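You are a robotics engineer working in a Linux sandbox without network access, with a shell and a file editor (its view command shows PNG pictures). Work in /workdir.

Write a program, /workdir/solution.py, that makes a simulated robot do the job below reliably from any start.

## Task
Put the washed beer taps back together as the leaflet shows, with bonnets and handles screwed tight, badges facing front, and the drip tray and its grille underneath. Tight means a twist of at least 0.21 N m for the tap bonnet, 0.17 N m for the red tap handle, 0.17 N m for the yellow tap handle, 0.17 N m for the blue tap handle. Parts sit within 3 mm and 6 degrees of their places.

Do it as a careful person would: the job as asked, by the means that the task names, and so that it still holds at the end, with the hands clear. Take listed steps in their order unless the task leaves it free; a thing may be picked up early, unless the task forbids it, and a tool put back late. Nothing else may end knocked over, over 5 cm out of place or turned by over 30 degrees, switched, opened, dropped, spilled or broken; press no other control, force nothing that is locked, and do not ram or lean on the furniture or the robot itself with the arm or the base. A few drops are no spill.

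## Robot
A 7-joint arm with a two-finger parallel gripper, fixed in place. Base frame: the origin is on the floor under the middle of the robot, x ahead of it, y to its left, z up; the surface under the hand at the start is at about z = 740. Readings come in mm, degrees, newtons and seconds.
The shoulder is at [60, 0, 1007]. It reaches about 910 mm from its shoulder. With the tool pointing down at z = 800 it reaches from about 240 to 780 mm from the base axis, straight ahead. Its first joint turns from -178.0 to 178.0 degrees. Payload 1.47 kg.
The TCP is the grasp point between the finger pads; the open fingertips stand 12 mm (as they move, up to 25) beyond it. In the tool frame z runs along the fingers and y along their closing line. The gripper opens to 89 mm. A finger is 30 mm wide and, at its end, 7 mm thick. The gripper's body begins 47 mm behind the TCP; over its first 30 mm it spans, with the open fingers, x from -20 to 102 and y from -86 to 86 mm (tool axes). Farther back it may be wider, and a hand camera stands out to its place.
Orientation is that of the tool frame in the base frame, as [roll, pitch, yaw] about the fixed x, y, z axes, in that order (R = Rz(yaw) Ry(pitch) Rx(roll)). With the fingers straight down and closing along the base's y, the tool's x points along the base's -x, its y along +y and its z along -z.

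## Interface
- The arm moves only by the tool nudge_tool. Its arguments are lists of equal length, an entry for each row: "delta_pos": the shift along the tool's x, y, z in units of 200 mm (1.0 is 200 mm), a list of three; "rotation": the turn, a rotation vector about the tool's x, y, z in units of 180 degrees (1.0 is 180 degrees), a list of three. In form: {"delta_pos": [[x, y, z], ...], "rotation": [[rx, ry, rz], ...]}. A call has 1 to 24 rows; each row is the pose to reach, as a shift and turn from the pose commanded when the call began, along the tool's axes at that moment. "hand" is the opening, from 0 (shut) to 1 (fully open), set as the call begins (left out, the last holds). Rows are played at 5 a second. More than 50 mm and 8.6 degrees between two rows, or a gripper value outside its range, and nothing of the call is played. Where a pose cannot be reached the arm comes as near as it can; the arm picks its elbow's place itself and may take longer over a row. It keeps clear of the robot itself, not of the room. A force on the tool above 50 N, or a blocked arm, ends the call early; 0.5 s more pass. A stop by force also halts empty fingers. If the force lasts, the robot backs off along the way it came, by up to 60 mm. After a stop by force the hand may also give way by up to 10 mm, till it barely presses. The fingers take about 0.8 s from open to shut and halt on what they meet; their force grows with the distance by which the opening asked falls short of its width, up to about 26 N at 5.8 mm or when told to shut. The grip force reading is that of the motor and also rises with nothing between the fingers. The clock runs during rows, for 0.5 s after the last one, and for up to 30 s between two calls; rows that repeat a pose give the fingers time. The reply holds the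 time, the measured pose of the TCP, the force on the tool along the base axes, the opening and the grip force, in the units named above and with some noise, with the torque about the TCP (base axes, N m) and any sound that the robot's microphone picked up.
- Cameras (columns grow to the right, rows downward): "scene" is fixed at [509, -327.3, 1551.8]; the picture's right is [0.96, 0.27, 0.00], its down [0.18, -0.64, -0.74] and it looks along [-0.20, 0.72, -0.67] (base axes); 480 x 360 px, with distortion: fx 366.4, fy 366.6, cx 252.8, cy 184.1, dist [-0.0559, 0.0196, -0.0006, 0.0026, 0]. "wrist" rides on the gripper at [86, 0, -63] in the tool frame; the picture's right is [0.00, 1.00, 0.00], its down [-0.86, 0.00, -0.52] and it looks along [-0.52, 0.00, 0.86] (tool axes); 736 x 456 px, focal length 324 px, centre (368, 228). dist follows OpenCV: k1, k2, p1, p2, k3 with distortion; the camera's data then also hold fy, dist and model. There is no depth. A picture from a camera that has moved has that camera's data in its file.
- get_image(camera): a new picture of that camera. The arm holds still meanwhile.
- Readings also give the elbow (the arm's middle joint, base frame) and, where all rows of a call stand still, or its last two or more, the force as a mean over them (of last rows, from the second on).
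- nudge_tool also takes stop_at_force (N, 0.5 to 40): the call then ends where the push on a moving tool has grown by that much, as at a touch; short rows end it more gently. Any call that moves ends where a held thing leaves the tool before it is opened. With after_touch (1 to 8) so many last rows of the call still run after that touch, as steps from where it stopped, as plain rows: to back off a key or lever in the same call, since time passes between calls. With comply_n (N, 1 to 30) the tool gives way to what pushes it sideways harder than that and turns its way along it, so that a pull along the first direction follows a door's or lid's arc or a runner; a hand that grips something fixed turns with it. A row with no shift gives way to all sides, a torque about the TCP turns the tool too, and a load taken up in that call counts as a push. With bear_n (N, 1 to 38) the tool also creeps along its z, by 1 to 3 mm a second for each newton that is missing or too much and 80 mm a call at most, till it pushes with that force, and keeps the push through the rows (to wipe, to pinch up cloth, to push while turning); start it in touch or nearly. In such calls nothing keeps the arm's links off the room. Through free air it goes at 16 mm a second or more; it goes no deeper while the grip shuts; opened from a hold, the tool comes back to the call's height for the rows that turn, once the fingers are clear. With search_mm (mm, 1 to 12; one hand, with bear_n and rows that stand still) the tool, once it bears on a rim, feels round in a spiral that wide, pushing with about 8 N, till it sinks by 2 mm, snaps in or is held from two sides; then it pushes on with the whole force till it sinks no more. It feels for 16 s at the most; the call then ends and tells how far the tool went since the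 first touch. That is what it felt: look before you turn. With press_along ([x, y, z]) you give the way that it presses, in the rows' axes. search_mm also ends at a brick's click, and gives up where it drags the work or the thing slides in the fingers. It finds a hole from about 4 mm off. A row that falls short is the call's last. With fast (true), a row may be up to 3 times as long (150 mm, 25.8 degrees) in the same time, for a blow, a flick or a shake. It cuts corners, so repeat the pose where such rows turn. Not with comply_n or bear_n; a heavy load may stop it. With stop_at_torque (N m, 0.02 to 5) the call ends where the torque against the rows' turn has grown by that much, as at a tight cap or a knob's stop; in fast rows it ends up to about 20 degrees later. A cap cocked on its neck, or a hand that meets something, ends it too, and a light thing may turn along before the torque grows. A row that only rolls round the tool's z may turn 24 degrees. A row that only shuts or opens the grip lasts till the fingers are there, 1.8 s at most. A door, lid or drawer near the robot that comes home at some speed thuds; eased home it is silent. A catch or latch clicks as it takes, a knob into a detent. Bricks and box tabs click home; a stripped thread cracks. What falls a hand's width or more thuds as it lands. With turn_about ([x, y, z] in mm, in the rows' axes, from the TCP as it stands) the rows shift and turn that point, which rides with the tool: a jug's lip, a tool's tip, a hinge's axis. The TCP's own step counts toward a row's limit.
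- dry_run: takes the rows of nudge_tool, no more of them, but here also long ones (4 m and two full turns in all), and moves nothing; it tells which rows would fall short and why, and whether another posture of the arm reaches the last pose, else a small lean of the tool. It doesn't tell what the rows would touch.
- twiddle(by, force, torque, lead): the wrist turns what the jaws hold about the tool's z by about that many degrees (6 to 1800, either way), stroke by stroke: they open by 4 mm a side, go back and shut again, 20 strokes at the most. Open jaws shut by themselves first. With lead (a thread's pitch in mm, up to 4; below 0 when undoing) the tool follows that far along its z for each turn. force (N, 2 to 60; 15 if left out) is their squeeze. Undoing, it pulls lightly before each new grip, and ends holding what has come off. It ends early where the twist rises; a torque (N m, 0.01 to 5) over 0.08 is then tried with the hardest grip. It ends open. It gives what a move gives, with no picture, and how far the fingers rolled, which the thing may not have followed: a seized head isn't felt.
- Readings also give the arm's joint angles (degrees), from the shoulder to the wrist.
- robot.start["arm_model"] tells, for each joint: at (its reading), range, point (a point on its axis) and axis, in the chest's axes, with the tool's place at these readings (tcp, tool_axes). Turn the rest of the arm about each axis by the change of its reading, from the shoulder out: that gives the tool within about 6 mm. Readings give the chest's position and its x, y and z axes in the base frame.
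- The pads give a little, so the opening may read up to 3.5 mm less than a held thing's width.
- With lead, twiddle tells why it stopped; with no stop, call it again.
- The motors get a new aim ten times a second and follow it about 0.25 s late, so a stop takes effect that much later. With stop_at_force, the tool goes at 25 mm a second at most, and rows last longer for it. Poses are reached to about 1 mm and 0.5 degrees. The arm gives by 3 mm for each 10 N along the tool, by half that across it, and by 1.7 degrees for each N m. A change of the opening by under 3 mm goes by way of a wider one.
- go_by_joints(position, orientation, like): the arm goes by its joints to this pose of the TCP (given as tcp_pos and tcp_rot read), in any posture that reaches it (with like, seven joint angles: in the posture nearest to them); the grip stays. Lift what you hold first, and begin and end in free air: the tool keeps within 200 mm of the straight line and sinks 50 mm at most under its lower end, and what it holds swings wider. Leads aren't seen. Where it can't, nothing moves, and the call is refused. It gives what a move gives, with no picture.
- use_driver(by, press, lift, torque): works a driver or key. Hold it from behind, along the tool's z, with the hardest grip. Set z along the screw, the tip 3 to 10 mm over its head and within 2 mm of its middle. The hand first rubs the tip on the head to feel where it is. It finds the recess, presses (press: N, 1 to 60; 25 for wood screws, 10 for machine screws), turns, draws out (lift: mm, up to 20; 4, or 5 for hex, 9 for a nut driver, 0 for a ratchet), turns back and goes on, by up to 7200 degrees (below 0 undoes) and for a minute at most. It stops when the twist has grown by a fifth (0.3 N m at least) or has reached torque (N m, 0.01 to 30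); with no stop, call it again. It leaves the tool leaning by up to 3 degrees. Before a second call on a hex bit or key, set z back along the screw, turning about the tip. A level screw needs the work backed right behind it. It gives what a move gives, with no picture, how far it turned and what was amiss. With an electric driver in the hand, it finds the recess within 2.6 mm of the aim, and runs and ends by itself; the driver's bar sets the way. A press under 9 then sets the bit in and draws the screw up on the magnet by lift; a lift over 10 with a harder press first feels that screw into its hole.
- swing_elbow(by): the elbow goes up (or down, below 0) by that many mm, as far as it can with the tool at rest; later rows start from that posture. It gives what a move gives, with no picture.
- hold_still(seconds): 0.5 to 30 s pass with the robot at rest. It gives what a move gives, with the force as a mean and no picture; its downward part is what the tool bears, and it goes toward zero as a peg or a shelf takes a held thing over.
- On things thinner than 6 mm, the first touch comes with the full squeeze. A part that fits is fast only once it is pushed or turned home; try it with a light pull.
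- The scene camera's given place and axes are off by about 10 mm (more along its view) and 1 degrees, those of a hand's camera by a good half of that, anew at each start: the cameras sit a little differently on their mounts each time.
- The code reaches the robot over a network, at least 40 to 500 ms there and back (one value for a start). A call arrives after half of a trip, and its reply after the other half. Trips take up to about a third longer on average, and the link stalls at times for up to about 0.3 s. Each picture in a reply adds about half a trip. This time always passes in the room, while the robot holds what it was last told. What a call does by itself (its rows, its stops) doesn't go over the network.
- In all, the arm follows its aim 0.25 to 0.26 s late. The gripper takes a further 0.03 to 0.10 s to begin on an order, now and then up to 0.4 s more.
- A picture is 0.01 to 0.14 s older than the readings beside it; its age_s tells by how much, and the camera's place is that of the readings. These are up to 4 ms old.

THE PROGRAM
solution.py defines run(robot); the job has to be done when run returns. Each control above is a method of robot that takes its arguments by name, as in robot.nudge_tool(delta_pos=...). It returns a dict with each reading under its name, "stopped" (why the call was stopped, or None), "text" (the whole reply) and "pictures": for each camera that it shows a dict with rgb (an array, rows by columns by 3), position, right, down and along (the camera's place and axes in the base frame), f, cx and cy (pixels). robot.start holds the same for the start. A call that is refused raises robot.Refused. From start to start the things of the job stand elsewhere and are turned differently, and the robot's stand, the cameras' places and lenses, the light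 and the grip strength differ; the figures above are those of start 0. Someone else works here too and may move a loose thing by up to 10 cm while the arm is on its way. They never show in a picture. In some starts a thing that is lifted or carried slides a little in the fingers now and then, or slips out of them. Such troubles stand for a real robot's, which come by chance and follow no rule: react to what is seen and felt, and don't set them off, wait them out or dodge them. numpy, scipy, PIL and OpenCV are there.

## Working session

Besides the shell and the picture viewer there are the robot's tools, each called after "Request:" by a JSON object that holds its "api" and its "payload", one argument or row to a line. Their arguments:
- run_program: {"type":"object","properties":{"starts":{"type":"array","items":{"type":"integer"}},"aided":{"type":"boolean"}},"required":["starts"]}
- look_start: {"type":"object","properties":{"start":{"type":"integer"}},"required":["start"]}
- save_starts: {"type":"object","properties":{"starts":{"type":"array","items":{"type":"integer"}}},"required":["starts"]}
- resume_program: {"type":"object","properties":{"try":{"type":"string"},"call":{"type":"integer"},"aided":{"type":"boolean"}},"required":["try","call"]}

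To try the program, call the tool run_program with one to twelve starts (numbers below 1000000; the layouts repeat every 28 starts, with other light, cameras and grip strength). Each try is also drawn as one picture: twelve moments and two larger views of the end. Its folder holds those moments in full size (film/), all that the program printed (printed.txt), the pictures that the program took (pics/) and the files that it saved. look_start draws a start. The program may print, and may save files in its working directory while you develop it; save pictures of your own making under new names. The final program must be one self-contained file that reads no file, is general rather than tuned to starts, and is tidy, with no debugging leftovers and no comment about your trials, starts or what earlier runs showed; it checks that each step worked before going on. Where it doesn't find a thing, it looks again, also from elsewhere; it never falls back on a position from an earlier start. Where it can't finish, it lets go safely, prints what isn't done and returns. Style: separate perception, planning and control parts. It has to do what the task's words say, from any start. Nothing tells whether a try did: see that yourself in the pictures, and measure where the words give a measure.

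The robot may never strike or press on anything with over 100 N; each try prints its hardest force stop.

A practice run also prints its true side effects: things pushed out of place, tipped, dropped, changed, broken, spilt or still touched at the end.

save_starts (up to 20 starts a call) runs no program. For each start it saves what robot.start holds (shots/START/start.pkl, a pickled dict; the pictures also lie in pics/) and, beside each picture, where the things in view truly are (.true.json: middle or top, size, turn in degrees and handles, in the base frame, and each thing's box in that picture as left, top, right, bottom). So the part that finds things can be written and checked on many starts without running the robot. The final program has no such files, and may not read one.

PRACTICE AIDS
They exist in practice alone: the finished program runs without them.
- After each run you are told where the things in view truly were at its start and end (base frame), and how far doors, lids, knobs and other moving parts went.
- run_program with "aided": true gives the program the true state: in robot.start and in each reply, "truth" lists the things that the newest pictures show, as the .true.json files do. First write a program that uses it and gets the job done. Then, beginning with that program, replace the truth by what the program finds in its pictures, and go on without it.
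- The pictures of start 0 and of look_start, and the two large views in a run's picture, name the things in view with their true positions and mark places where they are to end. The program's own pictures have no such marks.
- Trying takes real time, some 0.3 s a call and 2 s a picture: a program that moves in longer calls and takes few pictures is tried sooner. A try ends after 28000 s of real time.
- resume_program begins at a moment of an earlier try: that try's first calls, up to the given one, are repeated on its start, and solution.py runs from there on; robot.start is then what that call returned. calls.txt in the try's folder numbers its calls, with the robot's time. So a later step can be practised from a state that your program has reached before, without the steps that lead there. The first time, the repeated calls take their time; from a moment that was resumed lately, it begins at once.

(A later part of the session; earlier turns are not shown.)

```bash
cd /workdir; cat src/80_fitting.py; cat src/60_reach.py
```

```text
# ======================================================================================
# Control: fitting the parts
# ======================================================================================

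THREAD_PITCH, THREAD_LENGTH = 1.5, 4.5
TIGHT = {"bonnet": 0.21, "handle": 0.17}
SNUG, MARGIN = 0.12, 0.03
SLACK = {"badge": 7.5, "bonnet": 4.0, "handle": 4.0, "tray": 4.0, "grille": 4.5}
FUNNEL_HEIGHT, PUSHER_REACH, HOLDER_PLAY = 12.3, 16.5, 2.0


class Fitter:
    """Puts one part in its place, makes it fast, and checks that it is there."""

    def __init__(self, hand, kind, tap):
        self.hand, self.arm, self.scene = hand, hand.arm, hand.scene
        self.kind, self.tap, self.seat = kind, tap, hand.scene.seat(kind, tap)
        self.turned, self.felt_home = 0.0, False

    @property
    def thing(self):
        return self.hand.thing or self.scene.fitted(self.kind, self.tap)

    def place(self):
        """Put the held part on its seat and let go; False if that can't be done the way it is held."""
        hand, kind, thing = self.hand, self.kind, self.thing
        placing = hand.bring(lambda pose: plan_placing(self.scene, thing, self.tap, pose), entry_height(kind))
        if placing is None:
            return False
        height = self.insert(placing.pose)
        self.turned, self.felt_home = 0.0, kind not in SCREWED and abs(height) < 2.5
        if placing.stroke:
            self.stroke(placing.stroke, 15.0, stop_at_torque=SNUG)
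        note(self.arm, f"lets go off {(self.arm.pose.point - placing.pose.point) @ self.seat.axes}")
        hand.release({"tray": 13, "grille": 9}.get(kind, 7))
        thing.frame, thing.fitted_at = self.seat @ Frame.flat(-TRAY_STAGE * (kind == "tray"), 0, 0), self.tap
        return True

    def insert(self, seated):
        """Lower the part till it can be let go; returns how far it is over its seat or its thread."""
        hand, kind = self.hand, self.kind
        if kind == "grille":
            height, level = hand.lower(seated, 4), self.seat.axes[:, :2]
            self.arm.trim(seated.shifted(-HOLDER_PLAY / 2 * (height < SLACK[kind]) * level[:, 0]), level)
            return height
        slack = SLACK.get(kind, STUD_TOP - SEAT[kind] - 8.0)
        if kind == "badge":
            height, slack = hand.feel_in(seated, self.seat, slack, 5, BADGE_NUDGES), FUNNEL_HEIGHT
        else:
            height = hand.feel_in(seated.raised(THREAD_LENGTH * (kind in SCREWED)), self.seat, slack, 8, ROUND_NUDGES)
        if height >= slack:
            raise Trouble("it does not go in")
        if height < -3.5 and kind in SCREWED:
            raise Trouble("it does not meet its thread")
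        return height

    def find(self, thing):
        """Search for a lost thing. It counts as put in if it has dropped onto its seat or its thread."""
        mine = thing.kind == self.kind
        if mine and self.kind in RINGS and np.hypot(*self.seat.inner(thing.middle)[:2]) < 15 and self.feels_seated():
            self.scene.things.append(thing)
        elif self.hand.search(thing, self.seat):
            *aside, height = self.seat.inner(thing.frame.origin)
            note(self.arm, f"found {self.scene.tower.inner(thing.middle)} axis {thing.axis}")
            if not mine or np.hypot(*aside) > 2.0 or abs(height) > 2.5 + THREAD_LENGTH * (self.kind in SCREWED):
                return
        else:
            return
        thing.frame, thing.fitted_at, self.felt_home = self.seat, self.tap, self.kind not in SCREWED

    def finish(self):
        """Bring the part from where it was put to where it has to be, and check that."""
        {"bonnet": self.tighten, "handle": self.tighten, "tray": self.push_home, "grille": self.bed_in}.get(
            self.kind, self.confirm)()

    def shows_seated(self, views):
        found, support = refined(self.thing, views, "z")
        note(self.arm, f"inspect {found.name} {self.seat.inner(found.frame.origin)} support {support:.2f}")
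        return support > 0.4 and abs(self.seat.inner(found.frame.origin)[2]) < 2.5

    def feels_seated(self):
        """Shut the fingers round the stud just over a ring's seat; True if the ring is between them."""
        arm, opening = self.arm, WIDTH[self.kind] + 8
        regrip = plan_regrip(self.scene, self.thing or Thing(self.kind, self.seat), self.tap)
        if regrip is None:
            return False
        self.hand.back_off()
        self.hand.travel(regrip.pose.raised(entry_height(self.kind)), opening)
        width = arm.set_opening(0.0) if self.hand.lower(regrip.pose.raised(1.5), 5, below=0.0) < 3.0 else 0.0
        note(arm, f"inspect by pinch {width:.1f}")
        arm.set_opening(opening)
        self.hand.back_off()
        return abs(width - WIDTH[self.kind]) < 3.0

    def confirm(self):
        """Rise clear of the part. Unless it was felt to arrive on its seat, it has to be found there."""
        arm, kind = self.arm, self.kind
        if np.linalg.norm(arm.aim.point - self.thing.middle) < 50:
            arm.move(arm.aim.raised(55 if kind == "badge" else entry_height(kind)), step=20.0)
        if self.felt_home:
            return
        if not (self.feels_seated() if kind in RINGS else self.shows_seated([arm.look()])
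                or self.shows_seated(self.hand.look_at(self.seat.outer(HEIGHT[kind] * UP)))):
            self.scene.lose(self.thing)
            raise Trouble("it is not in its place")

    def stroke(self, angle, step, **options):
        """Shut the fingers and turn the part clockwise by up to an angle; True if it went all the way."""
        arm, start = self.arm, self.arm.aim
        turns = np.linspace(0, angle, int(np.ceil(angle / step)) + 1)
        rows = [start.turned_about(self.seat.origin, -turn).raised(-THREAD_PITCH * turn / 360) for turn in turns]
        free = arm.play(rows[:1] + rows, 0.0, fast=abs(start.pitch) > 0.1, **options)
        note(arm, f"{self.turned:.0f} + {start.yaw - arm.aim.yaw:.0f} pitch {arm.aim.pitch:.0f}")
        self.turned += start.yaw - arm.aim.yaw
        if abs(arm.opening - WIDTH[self.kind]) > 3.0:
            raise Slipped(arm.tool)
        return free

    def next_stroke(self, strokes, angle, step, **options):
        """Open the fingers, turn them back, and make a stroke."""
        arm = self.arm
        start = strokes.pose.raised(max(THREAD_LENGTH - THREAD_PITCH * self.turned / 360, 0.0))
        back = start.yaw - arm.aim.yaw
        shares = np.linspace(1, 0, int(abs(back) / 21) + 2)[1:]
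        rows = [start.turned_about(self.seat.origin, -back * share) for share in shares]
        if not arm.play([arm.aim] + rows, WIDTH[self.kind] + 8, fast=True):
            raise Trouble("the hand does not turn freely round it")
        return self.stroke(min(angle, strokes.stroke), step, **options)

    def run_down(self, strokes):
        """Turn the part till its twist is over what counts as tight; False if it never gets so."""
        for _ in range(int(1800 / strokes.stroke) + 2):
            if not self.next_stroke(strokes, LONGEST_STROKE, 17.0, stop_at_torque=SNUG):
                self.next_stroke(strokes, 88, 22.0, stop_at_torque=TIGHT[self.kind] + MARGIN)
                if "torque" in self.arm.stopped:
                    return True
        return False

    def tighten(self):
        """A stroke that is stopped springs back, so the last ones are let slip in the pads."""
        arm, kind, thing = self.arm, self.kind, self.thing
        strokes = plan_regrip(self.scene, thing, self.tap)
        if strokes is None:
            raise Hopeless("there is no room to turn it")
        if abs(strokes.pose.pitch - arm.aim.pitch) > 1.5 or np.linalg.norm(strokes.pose.point - arm.aim.point) > 25:
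            self.hand.back_off()
            self.hand.travel(strokes.pose.raised(entry_height(kind) + THREAD_LENGTH), WIDTH[kind] + 8)
            if self.hand.lower(strokes.pose.raised(THREAD_LENGTH), 6, below=0.0) > 3.0:
                raise Trouble("the fingers do not get round it")
        try:
            if not self.run_down(strokes):
                raise Hopeless("it does not get tight")
            self.felt_home = self.turned > 0.85 * 360 * THREAD_LENGTH / THREAD_PITCH
            for _ in range(3):
                spy(arm, kind)
                self.next_stroke(strokes, 66, 22.0)
                if arm.reading["ft_torque"][2] >= TIGHT[kind] + MARGIN:
                    break
        except Slipped:
            self.scene.lose(thing)
            raise
        finally:
            arm.set_opening(WIDTH[kind] + 8)
        spy(arm, kind)
        self.confirm()

    def push_home(self):
        """Push the tray to the back of its holder with the shut fingertips."""
        arm, tower, tray = self.arm, self.scene.tower, self.thing
        self.hand.back_off()
        pusher = plan_pusher(self.scene, tray)
        self.hand.travel(pusher.raised(35), 0.0)
        arm.move(pusher, step=15.0)
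        arm.go(pusher.shifted(55 * tower.axes[:, 0]), step=4.0, stop_at_force=8)
        front = tower.inner(arm.pose.point)[0]
        note(arm, f"pushed {tower.inner(arm.pose.point)}")
        arm.move(pusher, pusher.raised(35), step=15.0)
        short = TRAY_X - TRAY_HALF[0] - PUSHER_REACH - front
        tray.frame = self.seat @ Frame.flat(-short * (abs(short) > 2.0), 0, 0)
        if abs(short) > 2.0:
            raise Trouble("it does not slide home in its holder")

    def touch(self, pose):
        """Lower the open fingers onto the grille on both sides of a fin; returns how high it lies there."""
        arm, hand = self.arm, self.hand
        if np.linalg.norm(pose.point - arm.aim.point) > 40:
            hand.back_off()
            hand.travel(pose.raised(HOVER["grille"]), WIDTH["grille"] + 9)
        else:
            arm.move(arm.aim.raised(7.0), pose.at_height(arm.aim.point[2] + 7.0), step=6.0)
        height = hand.lower(pose, 3)
        note(arm, f"grille end at {height:.1f}")
        return height

    def slide(self, shift):
        """Take the grille by the fin that is between the fingers and move it a little."""
        try:
            if self.arm.set_opening(0.0) > WIDTH["grille"] / 2:
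                self.arm.go(self.arm.aim.shifted(shift), step=1.5, stop_at_force=6)
        finally:
            self.arm.set_opening(WIDTH["grille"] + 9)

    def bed_in(self):
        """Feel how the grille lies, and slide it downhill for as long as an edge rests on the tray's rim."""
        arm, back, pulled = self.arm, self.seat.axes[:, 0], False
        ends = [grip.pose.raised(-TIP_LIFT) for grip in pan_grips(self.thing, arm.aim.pitch if arm.aim.bent_up else -55, False)]
        for _ in range(7):
            ends.sort(key=lambda end: np.linalg.norm(end.point - arm.aim.point))
            heights = [self.touch(end) for end in ends]
            if min(heights) < -2.5 or max(heights) > 15.0:
                break
            if max(heights) < SLACK["grille"]:
                self.hand.back_off()
                return Fitter(self.hand, "tray", self.tap).push_home() if pulled else None
            low, high = (ends[index] for index in np.argsort(heights))
            slope = self.touch(high.shifted(-22 * back)) - self.touch(high)
            across = 2.5 * np.sign(slope) * (abs(slope) > 1.2)
            along = 1.5 * unit(low.point - high.point) * (np.ptp(heights) > 4.0)
            self.slide(across * back + along)
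            ends, pulled = [end.shifted(along) for end in ends], pulled or across < 0
        self.scene.lose(self.thing)
        raise Trouble("it does not lie level in the tray")


# ======================================================================================
# Planning: what the arm can reach without touching anything
# ======================================================================================

SHOULDER = np.array([60.0, 0.0, 1007.0])
UPPER_ARM, FOREARM, FOREARM_BEND = 297.7, 351.2, 12.75
WRIST_LENGTH, WRIST_OFFSET = 246.8, 76.0
LONGEST_STRETCH, WIDEST_TWIST = 642.0, 155.0
BODY_MIDDLE, BODY_RADIUS, BODY_TOP = (-100.0, 0.0), 228.0, 1150.0
FULL_OPENING = 89.0
AMPLE, OUT_OF_REACH = 40.0, -99.0


@dataclass
class Posture:
    """The arm with its elbow up, for one tool pose; swivel, bend and twist are its last joints."""
    neck: np.ndarray
    wrist: np.ndarray
    forearm: np.ndarray
    stretch: float
    swivel: float
    bend: float
    twist: float

    @classmethod
    def of(cls, pose):
        axes, sign = pose.axes, -1 if pose.bent_up else 1
        along = axes[:, 2]
        neck = pose.point - WRIST_LENGTH * along
        outward = heading(bearing(neck - SHOULDER))
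        for _ in range(6):
            wrist = neck - WRIST_OFFSET * outward
            span = wrist - SHOULDER
            stretch, side = np.sqrt(span @ span), bearing(span)
            cosine = (FOREARM ** 2 + stretch ** 2 - UPPER_ARM ** 2) / (2 * FOREARM * stretch)
            slope = np.arcsin(span[2] / stretch) - np.arccos(min(cosine, 1.0)) - np.radians(FOREARM_BEND)
            forearm = np.cos(slope) * heading(side) + np.sin(slope) * UP
            outward = unit(outward + 2 * sign * unit(forearm - (forearm @ along) * along))
        below = np.sin(slope) * heading(side) - np.cos(slope) * UP
        swivel = bearing([sign * along @ below, sign * along @ heading(side + 90)])
        twist = bearing([outward @ axes[:, 0], -outward @ axes[:, 1]])
        level_twist = azimuth(pose.point) - pose.yaw - 180.0
        return cls(neck, wrist, forearm, stretch, swivel, sign * np.degrees(np.arccos(forearm @ along)),
                   level_twist + wrap(twist - level_twist))

    @property
    def possible(self):
        clear_of_body = np.linalg.norm(self.wrist[:2] - BODY_MIDDLE) > BODY_RADIUS or self.wrist[2] > BODY_TOP
        return (clear_of_body and 200 < self.stretch < LONGEST_STRETCH and abs(self.twist) < WIDEST_TWIST
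                and abs(self.swivel) < 125 and (self.bend > 18 or self.bend < -6))

    @property
    def joints(self):
        return [azimuth(self.wrist), -10.0, 0.0, 100.0, self.swivel, self.bend, self.twist]

    @property
    def balls(self):
        centres = [(self.neck + self.wrist) / 2] + [self.wrist - back * self.forearm for back in range(0, 250, 60)]
        return np.column_stack([centres, np.full(len(centres), 62.0)])


def azimuth(point):
    return bearing(point - SHOULDER)


def unwound(pose):
    """The same pose, with the whole turns of its yaw that suit the last joint's range."""
    middle = azimuth(pose.point) - 180.0
    return replace(pose, yaw=middle + wrap(pose.yaw - middle))


@lru_cache(maxsize=None)
def hand_balls(opening):
    """The fingers and the rest of the hand in the tool's frame, each with a margin."""
    tip, gap = fingertip_depth(opening), opening / 2
    fingers, rest = [], []
    for side in (-1, 1):
        fingers += [Solid.block((-15.5, 15.5), (side * gap, side * (gap + 7)), (tip - 16, tip)).balls(7),
                    Solid.block((-16, 16), (side * gap, side * (gap + 14)), (tip - 48, tip - 15)).balls(7)]
        rest.append(Solid.block((-15, 15), (side * (gap - 8), side * (gap + 42)), (-70, tip - 52)).balls(15))
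    rest += [Solid.block((-20, 20), (-50, 50), (-90, -47)).balls(20), Solid.block((-37, 37), (-50, 50), (-160, -80)).balls(37),
             Solid.block((-56, -26), (-17, 17), (-116, -80)).balls(15), Solid.block((70, 102), (-13, 13), (-94, -62)).balls(13),
             Solid.block((30, 80), (-13, 13), (-115, -80)).balls(13), Solid.rod((0, 0, -140), (0, 0, -300), 43).balls(43)]
    return np.vstack(fingers) + [0, 0, 0, 1.0], np.vstack(rest) + [0, 0, 0, 5.0]


class Room:
    """Tells how clear the hand, what it holds and the forearm are of the bench and of some solids."""

    def __init__(self, solids, floor, opening, load=()):
        self.space, self.floor = Space(solids), floor
        fingers, rest = hand_balls(round(opening))
        self.low = np.vstack([fingers] + [solid.balls(13) for solid in load])
        self.hand = np.vstack([self.low, rest])

    def clearance(self, *poses, strict=True):
        """The least clearance at these poses. The fingers and their load may touch the bench."""
        balls = []
        for pose in poses:
            posture = Posture.of(pose)
            if strict and not posture.possible:
                return OUT_OF_REACH
            balls.append(np.vstack([np.column_stack([pose.frame.outer(self.hand[:, :3]), self.hand[:, 3]]), posture.balls]))
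        balls = np.array(balls)
        least = min(AMPLE, (balls[:, len(self.low):, 2] - balls[:, len(self.low):, 3]).min() - self.floor)
        for group in np.split(balls, [len(self.low), len(self.hand)], axis=1):
            distances = self.space.distance(group[..., :3], AMPLE + group[..., 3].max())
            least = min(least, (distances - group[..., 3]).min())
        return float(least)

    def allows(self, start, end, least):
        """Whether the straight way between two poses keeps this clearance."""
        turn = abs(end.yaw - start.yaw) + 2 * np.hypot(end.pitch - start.pitch, end.roll - start.roll)
        count = int(np.linalg.norm(end.point - start.point) / 14 + turn / 8) + 1
        poses = [start.towards(end, (i + 1) / (count + 1)) for i in range(count)]
        stride = count // 4 + 1
        strict = Posture.of(start).possible
        return all(self.clearance(*poses[first::stride], strict=strict) >= least for first in range(stride))

    def headroom(self, pose):
        return self.clearance(*(pose.raised(rise) for rise in (70, 140, 210, 280)), strict=False)

    def roomy(self, pose):
        return self.clearance(pose, strict=False) > 30.0 and self.headroom(pose) > 14.0

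    def perches(self, pose):
        """Poses above and behind a pose, from which it may be approached."""
        inward = -heading(azimuth(pose.point))
        heights = [pose.point[2]] + [z for z in self.floor + np.array([170, 270, 380, 460]) if z > pose.point[2] + 20]
        near = [pose.at_height(z).shifted(pull * inward) for z in heights for pull in (0, 70, 160)][1:]
        if abs(pose.pitch) > 15:
            away = -heading(bearing(pose.axes[:, 2]))
            near += [pose.shifted(back * away + pull * inward + rise * UP)
                     for back in (35, 90, 170) for pull in (0, 0.35 * back, 0.8 * back) for rise in (0, 0.4 * back, back)]
        return near

    def way_out(self, pose, stride):
        """Steps of so many mm from a cramped pose to a roomy one, or None."""
        inward, across = -heading(azimuth(pose.point)), heading(azimuth(pose.point) + 90)
        least = min(2.0, self.clearance(pose, strict=False) - 1.0)

        def at(cell):
            back, side, rise, turn, lean = stride * np.array(cell)
            return replace(pose.shifted(back * inward + side * across + rise * UP),
                           yaw=pose.yaw + turn / 2, pitch=pose.pitch + lean / 3)

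        origin, steps = (0,) * 5, np.vstack([np.eye(5, dtype=int), -np.eye(5, dtype=int)])
        paths, queue = {origin: [origin]}, [(0.0, origin)]
        while queue and len(paths) < 12000:
            _, cell = heappop(queue)
            for onward in (tuple(cell + step) for step in steps if tuple(cell + step) not in paths):
                gap = self.clearance(at(onward))
                paths[onward] = paths[cell] + [onward]
                if gap > 30.0 and self.roomy(at(onward)):
                    return [at(passed) for passed in paths[onward]]
                if gap >= least:
                    heappush(queue, (stride * (len(paths[onward]) - 2 * onward[0]) / 30 - gap, onward))
        return None

    def route(self, start, goal):
        """Waypoints of a way to the goal, or None."""
        way = self.open_route(start, goal)
        if way is None:
            ways_out = [[end] if self.roomy(end) else self.way_out(end, 12.0) or self.way_out(end, 7.0) or [end]
                        for end in (start, goal)]
            way = self.open_route(ways_out[0][-1], ways_out[1][-1])
            way = way and ways_out[0][1:] + way + ways_out[1][-2::-1]
        return way

    def open_route(self, start, goal):
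        """Waypoints of a short way over a few perches, as clear as can be had, or None."""
        hub = SHOULDER * [1, 1, 0] + (self.floor + 430) * UP
        hubs = [replace(start.towards(goal, share), point=hub + 380 * heading(azimuth(start.towards(goal, share).point)))
                for share in (0.0, 0.5, 1.0)]
        nodes = [start, goal] + self.perches(start) + self.perches(goal) + hubs
        gaps = np.array([self.clearance(node, strict=index > 1) for index, node in enumerate(nodes)])
        places = np.array([[*node.point, 1.5 * node.yaw, 2 * node.pitch] for node in nodes])
        for least in (30.0, 14.0, 5.0, 1.0):
            usable = (gaps >= least) | (np.arange(len(nodes)) < 2)
            costs = np.where(np.outer(usable, usable), np.linalg.norm(places[:, None] - places, axis=-1) + 40, 0)
            for end in (0, 1):
                costs[end] = costs[:, end] = costs[end] ** (1.0 if gaps[end] >= least else 1.3)
            checked = set()
            while True:
                length, before = dijkstra(costs, indices=0, return_predecessors=True)
                if np.isinf(length[1]):
                    break
                path = [1]
                while path[0]:
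                    path.insert(0, before[path[0]])
                for a, b in [leg for leg in zip(path, path[1:]) if leg not in checked]:
                    needed = min(least, gaps[a] - 1.5, gaps[b] - 1.5)
                    if not self.allows(nodes[a], nodes[b], needed):
                        costs[a, b] = costs[b, a] = 0
                        break
                    checked.add((a, b))
                else:
                    return [nodes[index] for index in path[1:]]
        return None
```

```bash
cd /workdir; cat src/50_scene.py; cat dev/p60.py; cat dev/p46.py; cat dev/trace.py; cat dev/x6.py
```

```text
# ======================================================================================
# Perception: the whole scene
# ======================================================================================

WORK_X, WORK_Y = (-345.0, 150.0), (-490.0, 350.0)
STOCK = ([(kind, "", 3) for kind in RINGS + ("bonnet",)] + [("tray", "", 1), ("grille", "", 1)]
         + [(kind, colour, 1) for kind in COLOURED for colour in TAP_Y])


class Scene:
    """What is known of the bench."""

    def __init__(self, tower, survey, views):
        self.tower, self.floor = tower, tower.origin[2]
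        self.survey, self.first_views = survey, views
        colours = [wood_colour(view, Plan(tower, WORK_X, WORK_Y, 4.0), 0.3) for view in views]
        self.wood = np.median([colour for colour in colours if colour is not None], axis=0)
        self.leaflet = leaflet_solid(find_leaflet(views, self.wood, tower)[0])
        self.things, self.first_things, self.lost, self.clutter, self.spots, self.slots = [], [], [], [], [], []
        self.take_stock(views)
        self.first_things = [copy(thing) for thing in self.things]

    def loose(self, kind, colour=""):
        return [thing for thing in self.things
                if thing.kind == kind and thing.colour in ("", colour) and not thing.fitted_at]

    def fitted(self, kind, tap):
        return next((thing for thing in self.things if (thing.kind, thing.fitted_at) == (kind, tap)), None)

    def missing(self):
        return [f"{colour} {kind}".strip() for kind, colour, count in STOCK
                if sum((thing.kind, thing.colour) == (kind, colour) for thing in self.things) < count]

    def lose(self, thing, checked=False):
        """A thing is no longer where it was taken to be; if that was checked, the place stays in doubt."""
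        thing.fitted_at = ""
        thing.false_places += (thing.middle,) * checked
        self.things.remove(thing)
        self.lost.append(thing)

    def seat(self, kind, tap):
        """Where a part belongs."""
        x = TRAY_X if kind in PANS else 0.0 if kind == "badge" else STUD_X
        return self.tower @ Frame.flat(x, TAP_Y.get(tap, 0.0), SEAT[kind])

    def solids(self, without=None, at_tap=None):
        """All obstacles but one thing, and but the stud that is being worked on with its parts."""
        things = [thing for thing in self.things
                  if thing is not without and (thing.fitted_at != at_tap or thing.kind == "badge")]
        return (tower_solids(self.tower, at_tap) + [self.leaflet] + self.clutter
                + [solid for thing in things for solid in thing.solids])

    def supposing(self, thing, frame, fitted_at=""):
        """Copies of the scene and of one of its things, with that thing elsewhere."""
        scene, moved = copy(self), replace(thing, frame=frame, fitted_at=fitted_at)
        scene.things = [moved if other is thing else other for other in self.things]
        return scene, moved

    def free_slots(self, badge):
        return [slot for slot in self.slots
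                if all(np.linalg.norm(other.frame.origin - slot.origin) > 20 for other in self.things if other is not badge)]

    def free_spots(self, thing):
        """A few roomy spots on the bench, neither very near to the robot nor far from it."""
        room = Space(self.solids(thing)).distance(self.spots + 3 * UP, 120.0)
        rating = room - 0.25 * np.abs(np.linalg.norm(self.spots[:, :2], axis=1) - 520)
        chosen = []
        for index in np.argsort(-rating):
            if room[index] > HEIGHT[thing.kind] / 2 + 15 and all(np.linalg.norm(self.spots[index] - spot) > 70 for spot in chosen):
                chosen.append(self.spots[index])
        return chosen[:3]

    def around(self, point, span):
        return Plan(Frame(point * [1, 1, 0] + self.floor * UP, self.tower.axes), (-span, span), (-span, span), 1.5)

    def vacant(self, place, but=None):
        """Whether no loose thing that is known is where this one would be."""
        return all(np.linalg.norm(place.middle - other.middle) > 12 for other in self.things
                   if other is not but and not other.fitted_at and other.kind not in PANS)

    def on_plate(self, thing):
        x, y, _ = self.tower.inner(thing.middle)
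        return PLATE_X[0] < x < PLATE_X[1] and abs(y) < PLATE_Y

    def spot(self, kinds, views, plan):
        """Loose things of these kinds that stand upright in some views, the clearest first."""
        found = []
        if set(kinds) & {*RINGS, "bonnet"}:
            found += find_sleeves(views, self.wood, plan)
            found += [fit for fit in find_sleeves(views, self.wood, plan, SEAT["tray"]) if self.on_plate(fit[0])] if self.lost else []
        if "handle" in kinds:
            found += find_handles(views, self.wood, plan)
        if "badge" in kinds:
            found += find_badges(views, self.wood, plan)
        found += [find_pan(kind, views, self.wood, plan) for kind in PANS if kind in kinds]
        return [thing for thing, support in sorted(found, key=lambda fit: -fit[1])
                if support > GOOD_SUPPORT and thing.kind in kinds]

    def take_stock(self, views):
        """Find the things that are missing so far, and what else stands on the bench."""
        kinds = {name.split()[-1] for name in self.missing()}
        for thing in self.spot(kinds, views, Plan(self.tower, WORK_X, WORK_Y, 1.5)):
            if thing.name in self.missing() and self.vacant(thing):
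                self.things.append(thing)
                self.slots += [thing.frame] if thing.kind == "badge" else []
        self.clutter, self.spots = find_clutter(self.first_views, self.wood, self.tower, self.leaflet, self.first_things + self.things)

    def in_place(self, thing, view):
        """Whether a view from close by shows a loose thing at its known place, which it then refines."""
        again, _ = refined(thing, [view], thing.freedom, (5, 3, 2), thing.pivot)
        shift, turn = again.middle - thing.middle, turn_vector(again.frame.axes @ thing.frame.axes.T)
        print('      hover', shift, turn, f'{backing(view, again.frame, again.shape):.2f}')
        if np.linalg.norm(shift) > 2.5 or np.linalg.norm(turn) > 3.0 or backing(view, again.frame, again.shape) < 0.5:
            return False
        thing.frame = thing.pivot @ Frame(shift / 2, turn_by(turn / 2)) @ thing.pivot.inverse() @ thing.frame
        return True

    def find_again(self, thing, views):
        """Bring a loose thing's place up to date; False if the views don't show it about there."""
        views = self.open_views(views, thing.middle) or views
        again, support = refined(thing, views, thing.freedom, (7, 4, 3, 2), thing.pivot)
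        print('      again', again.middle - thing.middle, f'{support:.2f}')
        if support < GOOD_SUPPORT - 0.1 * thing.lying:
            return False
        thing.frame = again.frame
        return True

    def novelties(self, views, near):
        """The spots on the bench that look different from the first survey, the likeliest first."""
        plan = Plan(self.tower, (-400, 220), (-560, 420), 1.5)
        news = np.max([changes(self.first_views, views, self.wood, plan, height) for height in (6, 18)], axis=0)
        _, _, stats, middles = cv2.connectedComponentsWithStats(np.uint8(news > 0.45))
        known = Space([self.leaflet] + [solid for thing in self.things for solid in thing.solids if thing.kind not in PANS])
        rated = []
        for area, middle in zip(stats[1:, cv2.CC_STAT_AREA], middles[1:]):
            spot = plan.point(*middle)
            if area > 12 and known.distance(spot + 5 * UP, 20.0) > 2.0:
                on_rack = any(np.linalg.norm(spot - first.frame.origin) < 40 for first in self.first_things if first.kind in COLOURED)
                rated.append((np.linalg.norm(spot - near) + 250 * on_rack - 50 * np.log(min(area, 200)), spot))
        return [spot for _, spot in sorted(rated, key=lambda entry: entry[0])]

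    def in_sight(self, eye, spot):
        """Whether neither the tower, with its parts, nor the leaflet hides a spot from an eye."""
        parts = [solid for thing in self.things if thing.fitted_at in TAP_Y for solid in thing.solids]
        space = Space(tower_solids(self.tower) + parts + [self.leaflet])
        return space.distance(np.linspace(spot + 10 * UP, eye, 80)[3:], 10.0).min() > 0

    def open_views(self, views, spot):
        """The nearest few of the views that show a spot."""
        views = [view for view in views if view.shows(spot[None])[0] and self.in_sight(view.eye, spot)]
        return sorted(views, key=lambda view: np.linalg.norm(view.eye - spot))[:6]

    def sight_standing(self, thing, views, plan):
        """Sightings of a lost thing at the places on a plan where one like it seems to stand."""
        for found in self.spot({thing.kind}, views, plan):
            if found.name == thing.name and self.vacant(found):
                yield from self.sight(thing, views, found.frame.origin * [1, 1, 0] + self.floor * UP, found)

    def doubt(self, found):
        """What speaks against a sighting: it cuts into something, or its outline was there all along."""
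        balls = np.vstack([solid.balls(3.0) for solid in found.solids])
        gaps = np.minimum(Space(tower_solids(self.tower)).distance(balls[:, :3], 10.0), balls[:, 2] - self.floor) - balls[:, 3]
        clash, views = 0.5 * ramp(-gaps.min(), 3.0, 7.0), self.open_views(self.first_views, found.middle)
        if not views or any(first.kind == found.kind and np.linalg.norm(first.middle - found.middle) < 15 for first in self.first_things):
            return clash
        return max(np.median([backing(view, found.frame, found.shape) for view in views]) - 0.4, clash)

    def sight(self, thing, views, spot, standing=None):
        """The ways in which a lost thing may be at a spot, each with a rating, the best first."""
        views = self.open_views(views, spot)
        if len(views) < 2:
            return
        slots = [slot @ Frame.flat(0, 0, 0, 180 * (abs(wrap(slot.yaw - thing.frame.yaw)) > 90))
                 for slot in self.free_slots(thing) if thing.kind == "badge" and np.linalg.norm(slot.origin - spot) < 50]
        fallen = [(found, support - self.doubt(found)) for found, support in find_fallen(thing, views, spot)]
        fits = [max(fallen, key=lambda fit: fit[1])]
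        fits += [fit for slot in slots for fit in settled(replace(thing, frame=slot), views)]
        if standing:
            found, support = refined(standing, views, standing.freedom + "z", pivot=standing.pivot)
            fits.append((found, support + 0.1 * (not slots) - self.doubt(found)))
        for found, support in sorted(fits, key=lambda fit: -fit[1]):
            yield recognised(found, views, self.wood), support + 0.12 * (thing.kind in PANS + ("badge",))


import sys; sys.path.insert(0,'dev')
from p46 import *
import copy as cp
rng=np.random.default_rng(int(sys.argv[1])); N=int(sys.argv[2]); kinds=sys.argv[3].split(',')
names=['032_start4','033_start143','033_start147','034_start155','034_start159','034_start160','034_start165','034_start167','034_start176','034_start158']
for i in range(N):
    name=names[rng.integers(len(names))]; S=scene(name); T=S.tower
    order=[('badge',c) for c in ('red','blue','yellow')]+AFTER_BADGES
    kind=kinds[i%len(kinds)]; idx=rng.choice([k for k,(a,b) in enumerate(order) if a==kind])
    for k,tap in order[:idx]:
        if S.loose(k,tap): t=S.loose(k,tap)[0]; t.frame=S.seat(k,tap); t.fitted_at=tap
    tap=order[idx][1]
    if not S.loose(kind,tap): continue
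    b=S.loose(kind,tap)[0]; rests=resting_frames(kind)
    rest=rests[-1] if kind=='bonnet' and rng.random()<0.3 else rests[rng.integers(len(rests))]
    sp=Space(S.solids(b))
    while True:
        x,y=rng.uniform(-260,40),rng.uniform(-300,200)
        best=None
        for z in (0,4.6):
            b.frame=T@Frame.flat(x,y,z)@rest
            balls=np.vstack([s.balls(3) for s in b.solids])
            if (sp.distance(balls[:,:3],10)-balls[:,3]).min()>-0.5 and (z==0 or S.on_plate(b)): best=z; break
        if best is not None: break
    out=f"{name[4:]:9} {kind:6} {tap:6} ({x:.0f},{y:.0f},{z:.0f}) ax {np.round(b.axis@T.axes,1)}"; t0=time.time(); ok=False
    for step in range(4):
        g=plan_transfer(S,b,tap)
        if g: out+=f" -> TRANSFER p{g.pose.pitch:.0f} c{g.cost:.0f}"; ok=True; break
        g=plan_detour(S,b,tap)
        if not g: out+=' -> none'; break
        so=plan_stopover(S,b,tap,g.pose); b.frame=so.pose.frame@hold_of(b,g.pose)
        out+=f" -> p{g.pose.pitch:.0f}/{so.pose.pitch:.0f} az{b.axis[2]:.1f} s{so.score:.0f}"
    print('OK  ' if ok else 'FAIL',out,f'{time.time()-t0:.0f}s',flush=True)
import sys; sys.path.insert(0,'dev')
from lib import *
import lib,builtins,os
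lib.print=lambda *a,**k:None
def scene(name):
    f=f'dev/cache/sc_{name}.pkl'
    if not os.path.exists(f):
        V,T,wood=trace(name); k=next(i for i,v in enumerate(V) if T.inner(v.eye)[2]<430)
        S=Scene(T,survey_poses(T),V[k:k+10]); S.first_views=[]; pickle.dump(S,open(f,'wb'))
    return pickle.load(open(f,'rb'))
def fitall(S,skip=()):
    for k,tap in [('badge',c) for c in TAP_Y]+AFTER_BADGES:
        if k not in skip and S.loose(k,tap): t=S.loose(k,tap)[0]; t.frame=S.seat(k,tap); t.fitted_at=tap
print=builtins.print
if __name__=='__main__':
  for name in ('033_start153','033_start154','033_start143'):
    S=scene(name); T=S.tower; fitall(S,('grille',)); tr=S.fitted('tray','holder'); tr.frame=tr.frame@Frame.flat(-28,0,0)
    pusher = unwound(Pose(T.outer((TRAY_X - TRAY_HALF[0] - TRAY_STAGE - 20, 0, 12 + fingertip_depth(0))), T.yaw - 90, 0.0, 15.0))
    R=Room(S.solids(),S.floor,16)
    for p in (pusher,pusher.raised(35)):
        P=Posture.of(p); print(name,p.point,p.yaw,R.clearance(p),P.possible,np.round([P.stretch,P.swivel,P.bend,P.twist]),P.wrist)


# ---- dev tracing ----
import pickle,time,traceback,sys,builtins
LOG=[]; TAG=['']; SC=[None]; PICK=slice(None); _steps=steps; steps=lambda s:_steps(s)[PICK]; OUT=open('log.txt','w',buffering=1)
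def print(*a,**k): builtins.print(*a,file=OUT)
np.set_printoptions(precision=1,suppress=True,linewidth=200)
def _look(self):
    r=self.robot.get_image(camera='wrist'); p=r['pictures']['wrist']
    q=dict(p); q['rgb']=cv2.imencode('.png',p['rgb'])[1]
    h=HAND[0]
    LOG.append(dict(pic=q,o=self.tool.origin,a=self.tool.axes,opening=self.opening,q=self.reading['joint angles'],truth=r.get('truth'),tag=TAG[0],t=self.reading['time_s'],
        held=h and h.thing and (h.thing.kind,h.held.origin.copy(),h.held.axes.copy())))
    self.truth=r.get('truth')
    if h and h.thing and self.truth:
        th=h.thing; mid=(self.tool@h.held).outer(HEIGHT[th.kind]/2*UP)
        c=[t for t in self.truth if np.linalg.norm(t['centre']-mid)<25 and th.kind in t['name']]
        if c: t=min(c,key=lambda t:np.linalg.norm(t['centre']-mid)); print('   in hand off',(t['centre']-mid)@self.tool.axes,'tilt',t['tilt'])
    return View(p,self.tool,self.opening,self.mount)
Arm.look=_look
HAND=[None]
def spy(arm,kind,look=True):
    if look: arm.look()
    c=[t for t in arm.truth or [] if kind in t['name'] and np.linalg.norm((t['centre']-arm.pose.point)[:2])<25 and t['centre'][2]>900]
    print('      spy',[(t['centre'],t['yaw'],t['tilt']) for t in c])
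def note(arm,text):
    r=arm.reading
    print(f"   [{len(LOG)}] {r['time_s']:.0f}s",text,'F',r['force'],'Tz',r['ft_torque'][2],'w',r['opening'],r['grasp_force'],(r['stopped'] or '')[8:40])
_play=Arm.play
def play(self,*a,**k):
    try: return _play(self,*a,**k)
    finally:
        for l in self.reading['text'].split('\n'):
            if 'heard' in l.lower() or 'out of reach' in l: print('      SOUND',f"{self.reading['time_s']:.0f}s",l[:200])
Arm.play=play
_fetch=Hand.fetch
def fetch(self,kind,tap):
    TAG[0]=f'{kind} {tap}'; HAND[0]=self; SC[0]=self.scene; print(kind,tap,f"cpu {time.process_time():.0f}"); _fetch(self,kind,tap)
    a=self.arm; note(a,f"holds {self.scene.tower.inner(self.thing.middle)} axis {self.thing.axis} yaw {a.aim.yaw-self.scene.tower.yaw:.0f} pitch {a.aim.pitch:.0f} q {np.round(a.reading['joint angles']).astype(int)}")
Hand.fetch=fetch
_first=first_survey
def first_survey(arm):
    s=_first(arm); SC[0]=s; print('tower',s.tower.origin,round(s.tower.yaw,2),'mount',arm.mount.error,'missing',s.missing()); return s
_run=run
def run(robot):
    global ARM
    _init=Arm.__init__
    def init(self,robot):
        global ARM; _init(self,robot); ARM=self
    Arm.__init__=init
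    try: _run(robot); note(ARM,'END')
    except Exception: print(traceback.format_exc(limit=-4)); note(ARM,'CRASH'); ARM.look()
    finally:
        s=SC[0]
        dump(dict(log=LOG,error=ARM.mount.error,tower=s and (s.tower.origin,s.tower.axes),wood=s and s.wood),open('trace.pkl','wb'))
CALLS=[]
def _wrap(name):
    f=getattr(Arm,name)
    def g(self,*a,**k):
        before=self.aim; r0=self.reading
        try: return f(self,*a,**k)
        finally:
            if self.reading is not r0:
                want=a[0][-1] if name=='play' else self.aim
                CALLS.append((name,self.reading['time_s'],before.point.copy(),want.point.copy(),want.axes,self.tool.origin,self.tool.axes,self.reading['stopped'],len(a[0]) if name=='play' else 0,sorted(k),self.reading['joint angles'],self.reading['force']))
    setattr(Arm,name,g)
for _n in ('play','raise_elbow'): _wrap(_n)
import atexit
_dump=pickle.dump
def dump(o,f): o['calls']=CALLS; _dump(o,f)
def _run(robot):
    arm=Arm(robot); scene=first_survey(arm); hand=Hand(arm,scene)
    rng=np.random.default_rng(int(abs(robot.start['tcp_pos'][0])*10+abs(robot.start['force'][0])*1000))
    taps=list(TAP_Y)
    for kind in ('badge',rng.choice(RINGS),'bonnet','handle','bonnet','collar','badge'):
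        tap=taps[rng.integers(3)]
        while not scene.loose(kind,tap): tap=taps[rng.integers(3)]
        try:
            hand.fetch(kind,tap); thing=hand.thing; TAG[0]='held'; arm.look()
            placing=plan_placing(scene,thing,tap,arm.pose) if not setattr(thing,'frame',arm.tool@hand.held) else None
            way=hand.room(arm.opening).route(arm.aim,placing.pose.raised(entry_height(kind)))
            rows=[]
            for w in way: rows+=arm.rows_to(rows[-1] if rows else arm.aim,w,ROW_SHIFT)
            k=int(len(rows)*rng.uniform(0.35,0.9))
            for i in range(0,k,8): arm.play(rows[i:min(i+8,k)])
            hand.thing=None
            try: arm.play(rows[k:k+3]+rows[k:k+3][-1:]*3,WIDTH[kind]+14)
            except Slipped: pass
            scene.things.remove(thing); note(arm,f'DROP {thing.name} from {scene.tower.inner(arm.tool.origin)}')
            TAG[0]='survey '+thing.name; n=len(LOG); hand.look_from(survey_poses(scene.tower))
            ts=[t for e in LOG[n:] for t in e['truth'] or [] if kind in t['name'] and thing.colour in t['name']]
            old=[o.middle for o in scene.things if o.kind==kind]+DROPPED
            ts=[t for t in ts if all(np.linalg.norm(t['centre']-o)>6 for o in old)]
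            if not ts: print('  GONE'); continue
            t=ts[-1]; DROPPED.append(np.array(t['centre'])); print('  LIES',t['name'],scene.tower.inner(t['centre']),t['yaw'],t['tilt'],t['foot_top_z'])
            if t['centre'][2]>700:
                TAG[0]='close '+thing.name; hand.look_around(np.array(t['centre']))
        except Trouble as e:
            note(arm,f'TROUBLE {e}'); hand.thing=None; arm.set_opening(arm.opening+8); arm.move(arm.aim.raised(30))
DROPPED=[]
```

```bash
cd /workdir; ls runs | sed 's/_start.*//' | uniq -c | tail -12; for f in runs/03[234]_start*/log.txt runs/028_start*/log.txt; do grep -H -E "TROUBLE it slipped| found " $f | sed -E 's/runs\///; s/\/log.txt: +\[[0-9]+\]//; s/ F \[.*//' ; done | cut -c1-150 | head -90
```

```text
      1 024
      4 025
      1 026
      8 027
      8 028
      6 029
      2 030
      1 031
      8 032
     10 033
     12 034
     12 035
032_start1 810s TROUBLE it slipped out of the fingers at [   3.5 -188.2  164.5]
032_start1 881s found [  89.2 -146.4    8. ] axis [0. 0. 1.]
032_start112 624s found [ 64.8 -78.5   4.3] axis [0. 0. 1.]
032_start124 202s found [-127.5 -442.6    5.2] axis [0. 0. 1.]
032_start135 223s found [-266.9  292.3   51.9] axis [0.7 0.7 0.3]
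032_start135 357s found [-124.9 -348.5   14.7] axis [0. 0. 1.]
032_start138 1098s TROUBLE it slipped out of the fingers at [-284.    18.4   68.9]
032_start138 1114s found [-241.3   16.4   10.7] axis [0. 0. 1.]
032_start21 479s TROUBLE it slipped out of the fingers at [-209.5 -230.7  198.3]
032_start21 553s found [-184.7 -319.8   14.4] axis [0.3 0.9 0. ]
032_start21 777s found [-166.5 -440.9    3.8] axis [0. 0. 1.]
032_start21 812s found [-166.5 -440.8    4.1] axis [0. 0. 1.]
032_start21 847s found [-166.5 -440.9    3.4] axis [0. 0. 1.]
032_start21 883s found [-166.6 -440.9    3.5] axis [0. 0. 1.]
032_start21 923s found [-166.3 -440.9    4.1] axis [0. 0. 1.]
032_start21 961s found [-166.5 -441.     4. ] axis [0. 0. 1.]
032_start21 998s found [-166.5 -440.9    3.6] axis [0. 0. 1.]
032_start21 1040s found [-166.9 -440.7    3.7] axis [0. 0. 1.]
032_start21 1084s found [-166.8 -440.8    4. ] axis [0. 0. 1.]
032_start21 1126s found [-166.9 -440.7    4. ] axis [0. 0. 1.]
032_start21 1909s found [-113.3   -2.9   23.7] axis [0. 0. 1.]
032_start21 2028s found [-113.2   -3.    24.8] axis [0. 0. 1.]
032_start21 2196s found [-86.  172.4  20.9] axis [0. 0. 1.]
032_start4 164s TROUBLE it slipped out of the fingers at [-70.9 -77.  303.1]
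032_start4 202s found [-56.9 -86.7   7.3] axis [-1.   0.1  0.2]
032_start4 1099s TROUBLE it slipped out of the fingers at [-171.5 -382.1   74.3]
032_start4 1112s found [-152.7 -357.9   12.3] axis [0. 0. 1.]
032_start4 1220s TROUBLE it slipped out of the fingers at [-322.4  -63.   170.4]
032_start4 1234s found [-205.7  -35.4   11.3] axis [0. 0. 1.]
032_start4 1466s found [-101.8  -18.3   29.4] axis [0. 0. 1.]
032_start4 1611s found [-100.8  -18.4   29.1] axis [0. 0. 1.]
032_start4 1717s found [-100.5  -18.3   29.3] axis [0. 0. 1.]
032_start4 1871s found [-55.1  88.7  11.3] axis [0. 0. 1.]
033_start143 404s TROUBLE it slipped out of the fingers at [-250.2 -182.3  175.1]
033_start143 416s found [-198.5 -204.9    4.7] axis [0. 0. 1.]
033_start143 757s TROUBLE it slipped out of the fingers at [-298.4 -222.1   53.1]
033_start143 769s found [-299.  -222.6    5.1] axis [0. 0. 1.]
033_start148 950s found [ 66.9 167.2  55.1] axis [0. 0. 1.]
033_start148 1066s found [ 67.1 167.3  55.1] axis [0. 0. 1.]
033_start148 1184s found [ 67.2 167.2  55. ] axis [0. 0. 1.]
033_start148 1298s found [ 67.1 167.2  55. ] axis [0. 0. 1.]
033_start148 1412s found [ 66.7 167.2  55.4] axis [0. 0. 1.]
033_start148 1522s found [ 67.2 167.1  54.9] axis [0. 0. 1.]
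033_start148 1631s found [ 67.1 167.2  55.3] axis [0. 0. 1.]
033_start148 1742s found [ 67.2 167.1  55.1] axis [0. 0. 1.]
033_start148 1856s found [ 67.1 167.2  55. ] axis [0. 0. 1.]
033_start148 1970s found [ 67.  167.2  55. ] axis [0. 0. 1.]
033_start150 224s TROUBLE it slipped out of the fingers at [-174.4 -256.9  184.5]
033_start150 236s found [-175.3 -279.    13.3] axis [0. 0. 1.]
033_start150 618s TROUBLE it slipped out of the fingers at [-212.7 -165.5  216.7]
033_start150 633s found [-245.4 -198.3    6.1] axis [0. 0. 1.]
033_start151 449s found [-267.5 -158.5    4.2] axis [0. 0. 1.]
033_start151 575s TROUBLE it slipped out of the fingers at [-141.8 -164.   234.4]
033_start151 592s found [ -99.9 -170.3    6.1] axis [0. 0. 1.]
033_start154 198s found [-140.5 -376.5    5.5] axis [0. 0. 1.]
034_start159 922s TROUBLE it slipped out of the fingers at [-149.7   75.8  301.4]
034_start164 445s TROUBLE it slipped out of the fingers at [-242.5 -220.    55.3]
034_start164 460s found [-243.4 -220.     4.6] axis [0. 0. 1.]
034_start164 564s TROUBLE it slipped out of the fingers at [-154.2 -185.1   74.9]
034_start164 583s found [-152.1 -187.2   14.4] axis [0. 0. 1.]
034_start167 729s found [89.7 15.3  3.8] axis [0. 0. 1.]
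034_start176 381s found [ -85.6 -346.     6.6] axis [0. 0. 1.]
034_start176 717s TROUBLE it slipped out of the fingers at [-215.6 -119.7  214. ]
034_start176 787s found [-193.5 -289.6    4.2] axis [0. 0. 1.]
028_start1 280s found [-85.  264.3  22.4] axis [ 0.8  0.6 -0.1]
028_start1 779s TROUBLE it slipped out of the fingers at [-147.5 -240.   197.3]
028_start1 974s TROUBLE it slipped out of the fingers at [-126.1 -194.1   69.7]
028_start112 873s TROUBLE it slipped out of the fingers at [-190.4 -117.   225.8]
028_start112 890s found [-133.5 -238.2    5.7] axis [ 0. -0.  1.]
028_start112 1053s TROUBLE it slipped out of the fingers at [-146.6 -151.5   73.2]
028_start112 1070s found [-143.8 -152.4   13.3] axis [-0. -0.  1.]
028_start121 266s found [67.8 36.1  6.2] axis [ 0.3 -1.  -0.1]
028_start124 168s found [-94.1 295.4  22.7] axis [ 0.5  0.9 -0.1]
028_start124 273s found [-255.3 -375.6    5.4] axis [0.1 1.  0. ]
028_start124 430s found [ 74.6 -55.3  10.3] axis [ 1.  -0.2 -0.1]
028_start124 1342s found [ 74.2 -55.3  11.1] axis [ 1.  -0.2 -0.1]
028_start124 2221s found [ 74.3 -55.6  10.8] axis [ 1.  -0.2 -0.1]
028_start124 3357s TROUBLE it slipped out of the fingers at [-132.   174.1  141.3]
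028_start124 3372s found [-130.9  173.4   56. ] axis [0. 0. 1.]
028_start124 3713s found [-227.8  -12.5   12. ] axis [0. 0. 1.]
028_start130 168s TROUBLE it slipped out of the fingers at [-261.3 -265.5   56.3]
028_start130 180s found [-262.9 -264.3    6. ] axis [-0.  -0.5  0.9]
028_start130 1135s found [-262.9 -264.5    6.2] axis [-0.1 -0.5  0.9]
028_start130 1444s found [-263.2 -265.2    4.3] axis [0. 0. 1.]
028_start135 1052s TROUBLE it slipped out of the fingers at [-199.2 -415.3   57.1]
028_start135 1071s found [-200.9 -415.4    4.8] axis [-0.  0.  1.]
028_start21 187s found [-140.3  273.    22.8] axis [ 0.5 -0.8 -0. ]
028_start21 503s found [-140.6  272.2   21.2] axis [ 0.5 -0.9 -0.1]
028_start21 1064s found [ 56.8 -75.   10.7] axis [-0.9 -0.5  0. ]
028_start21 1089s found [-140.5  272.1   20.2] axis [ 0.5 -0.8 -0.1]
```

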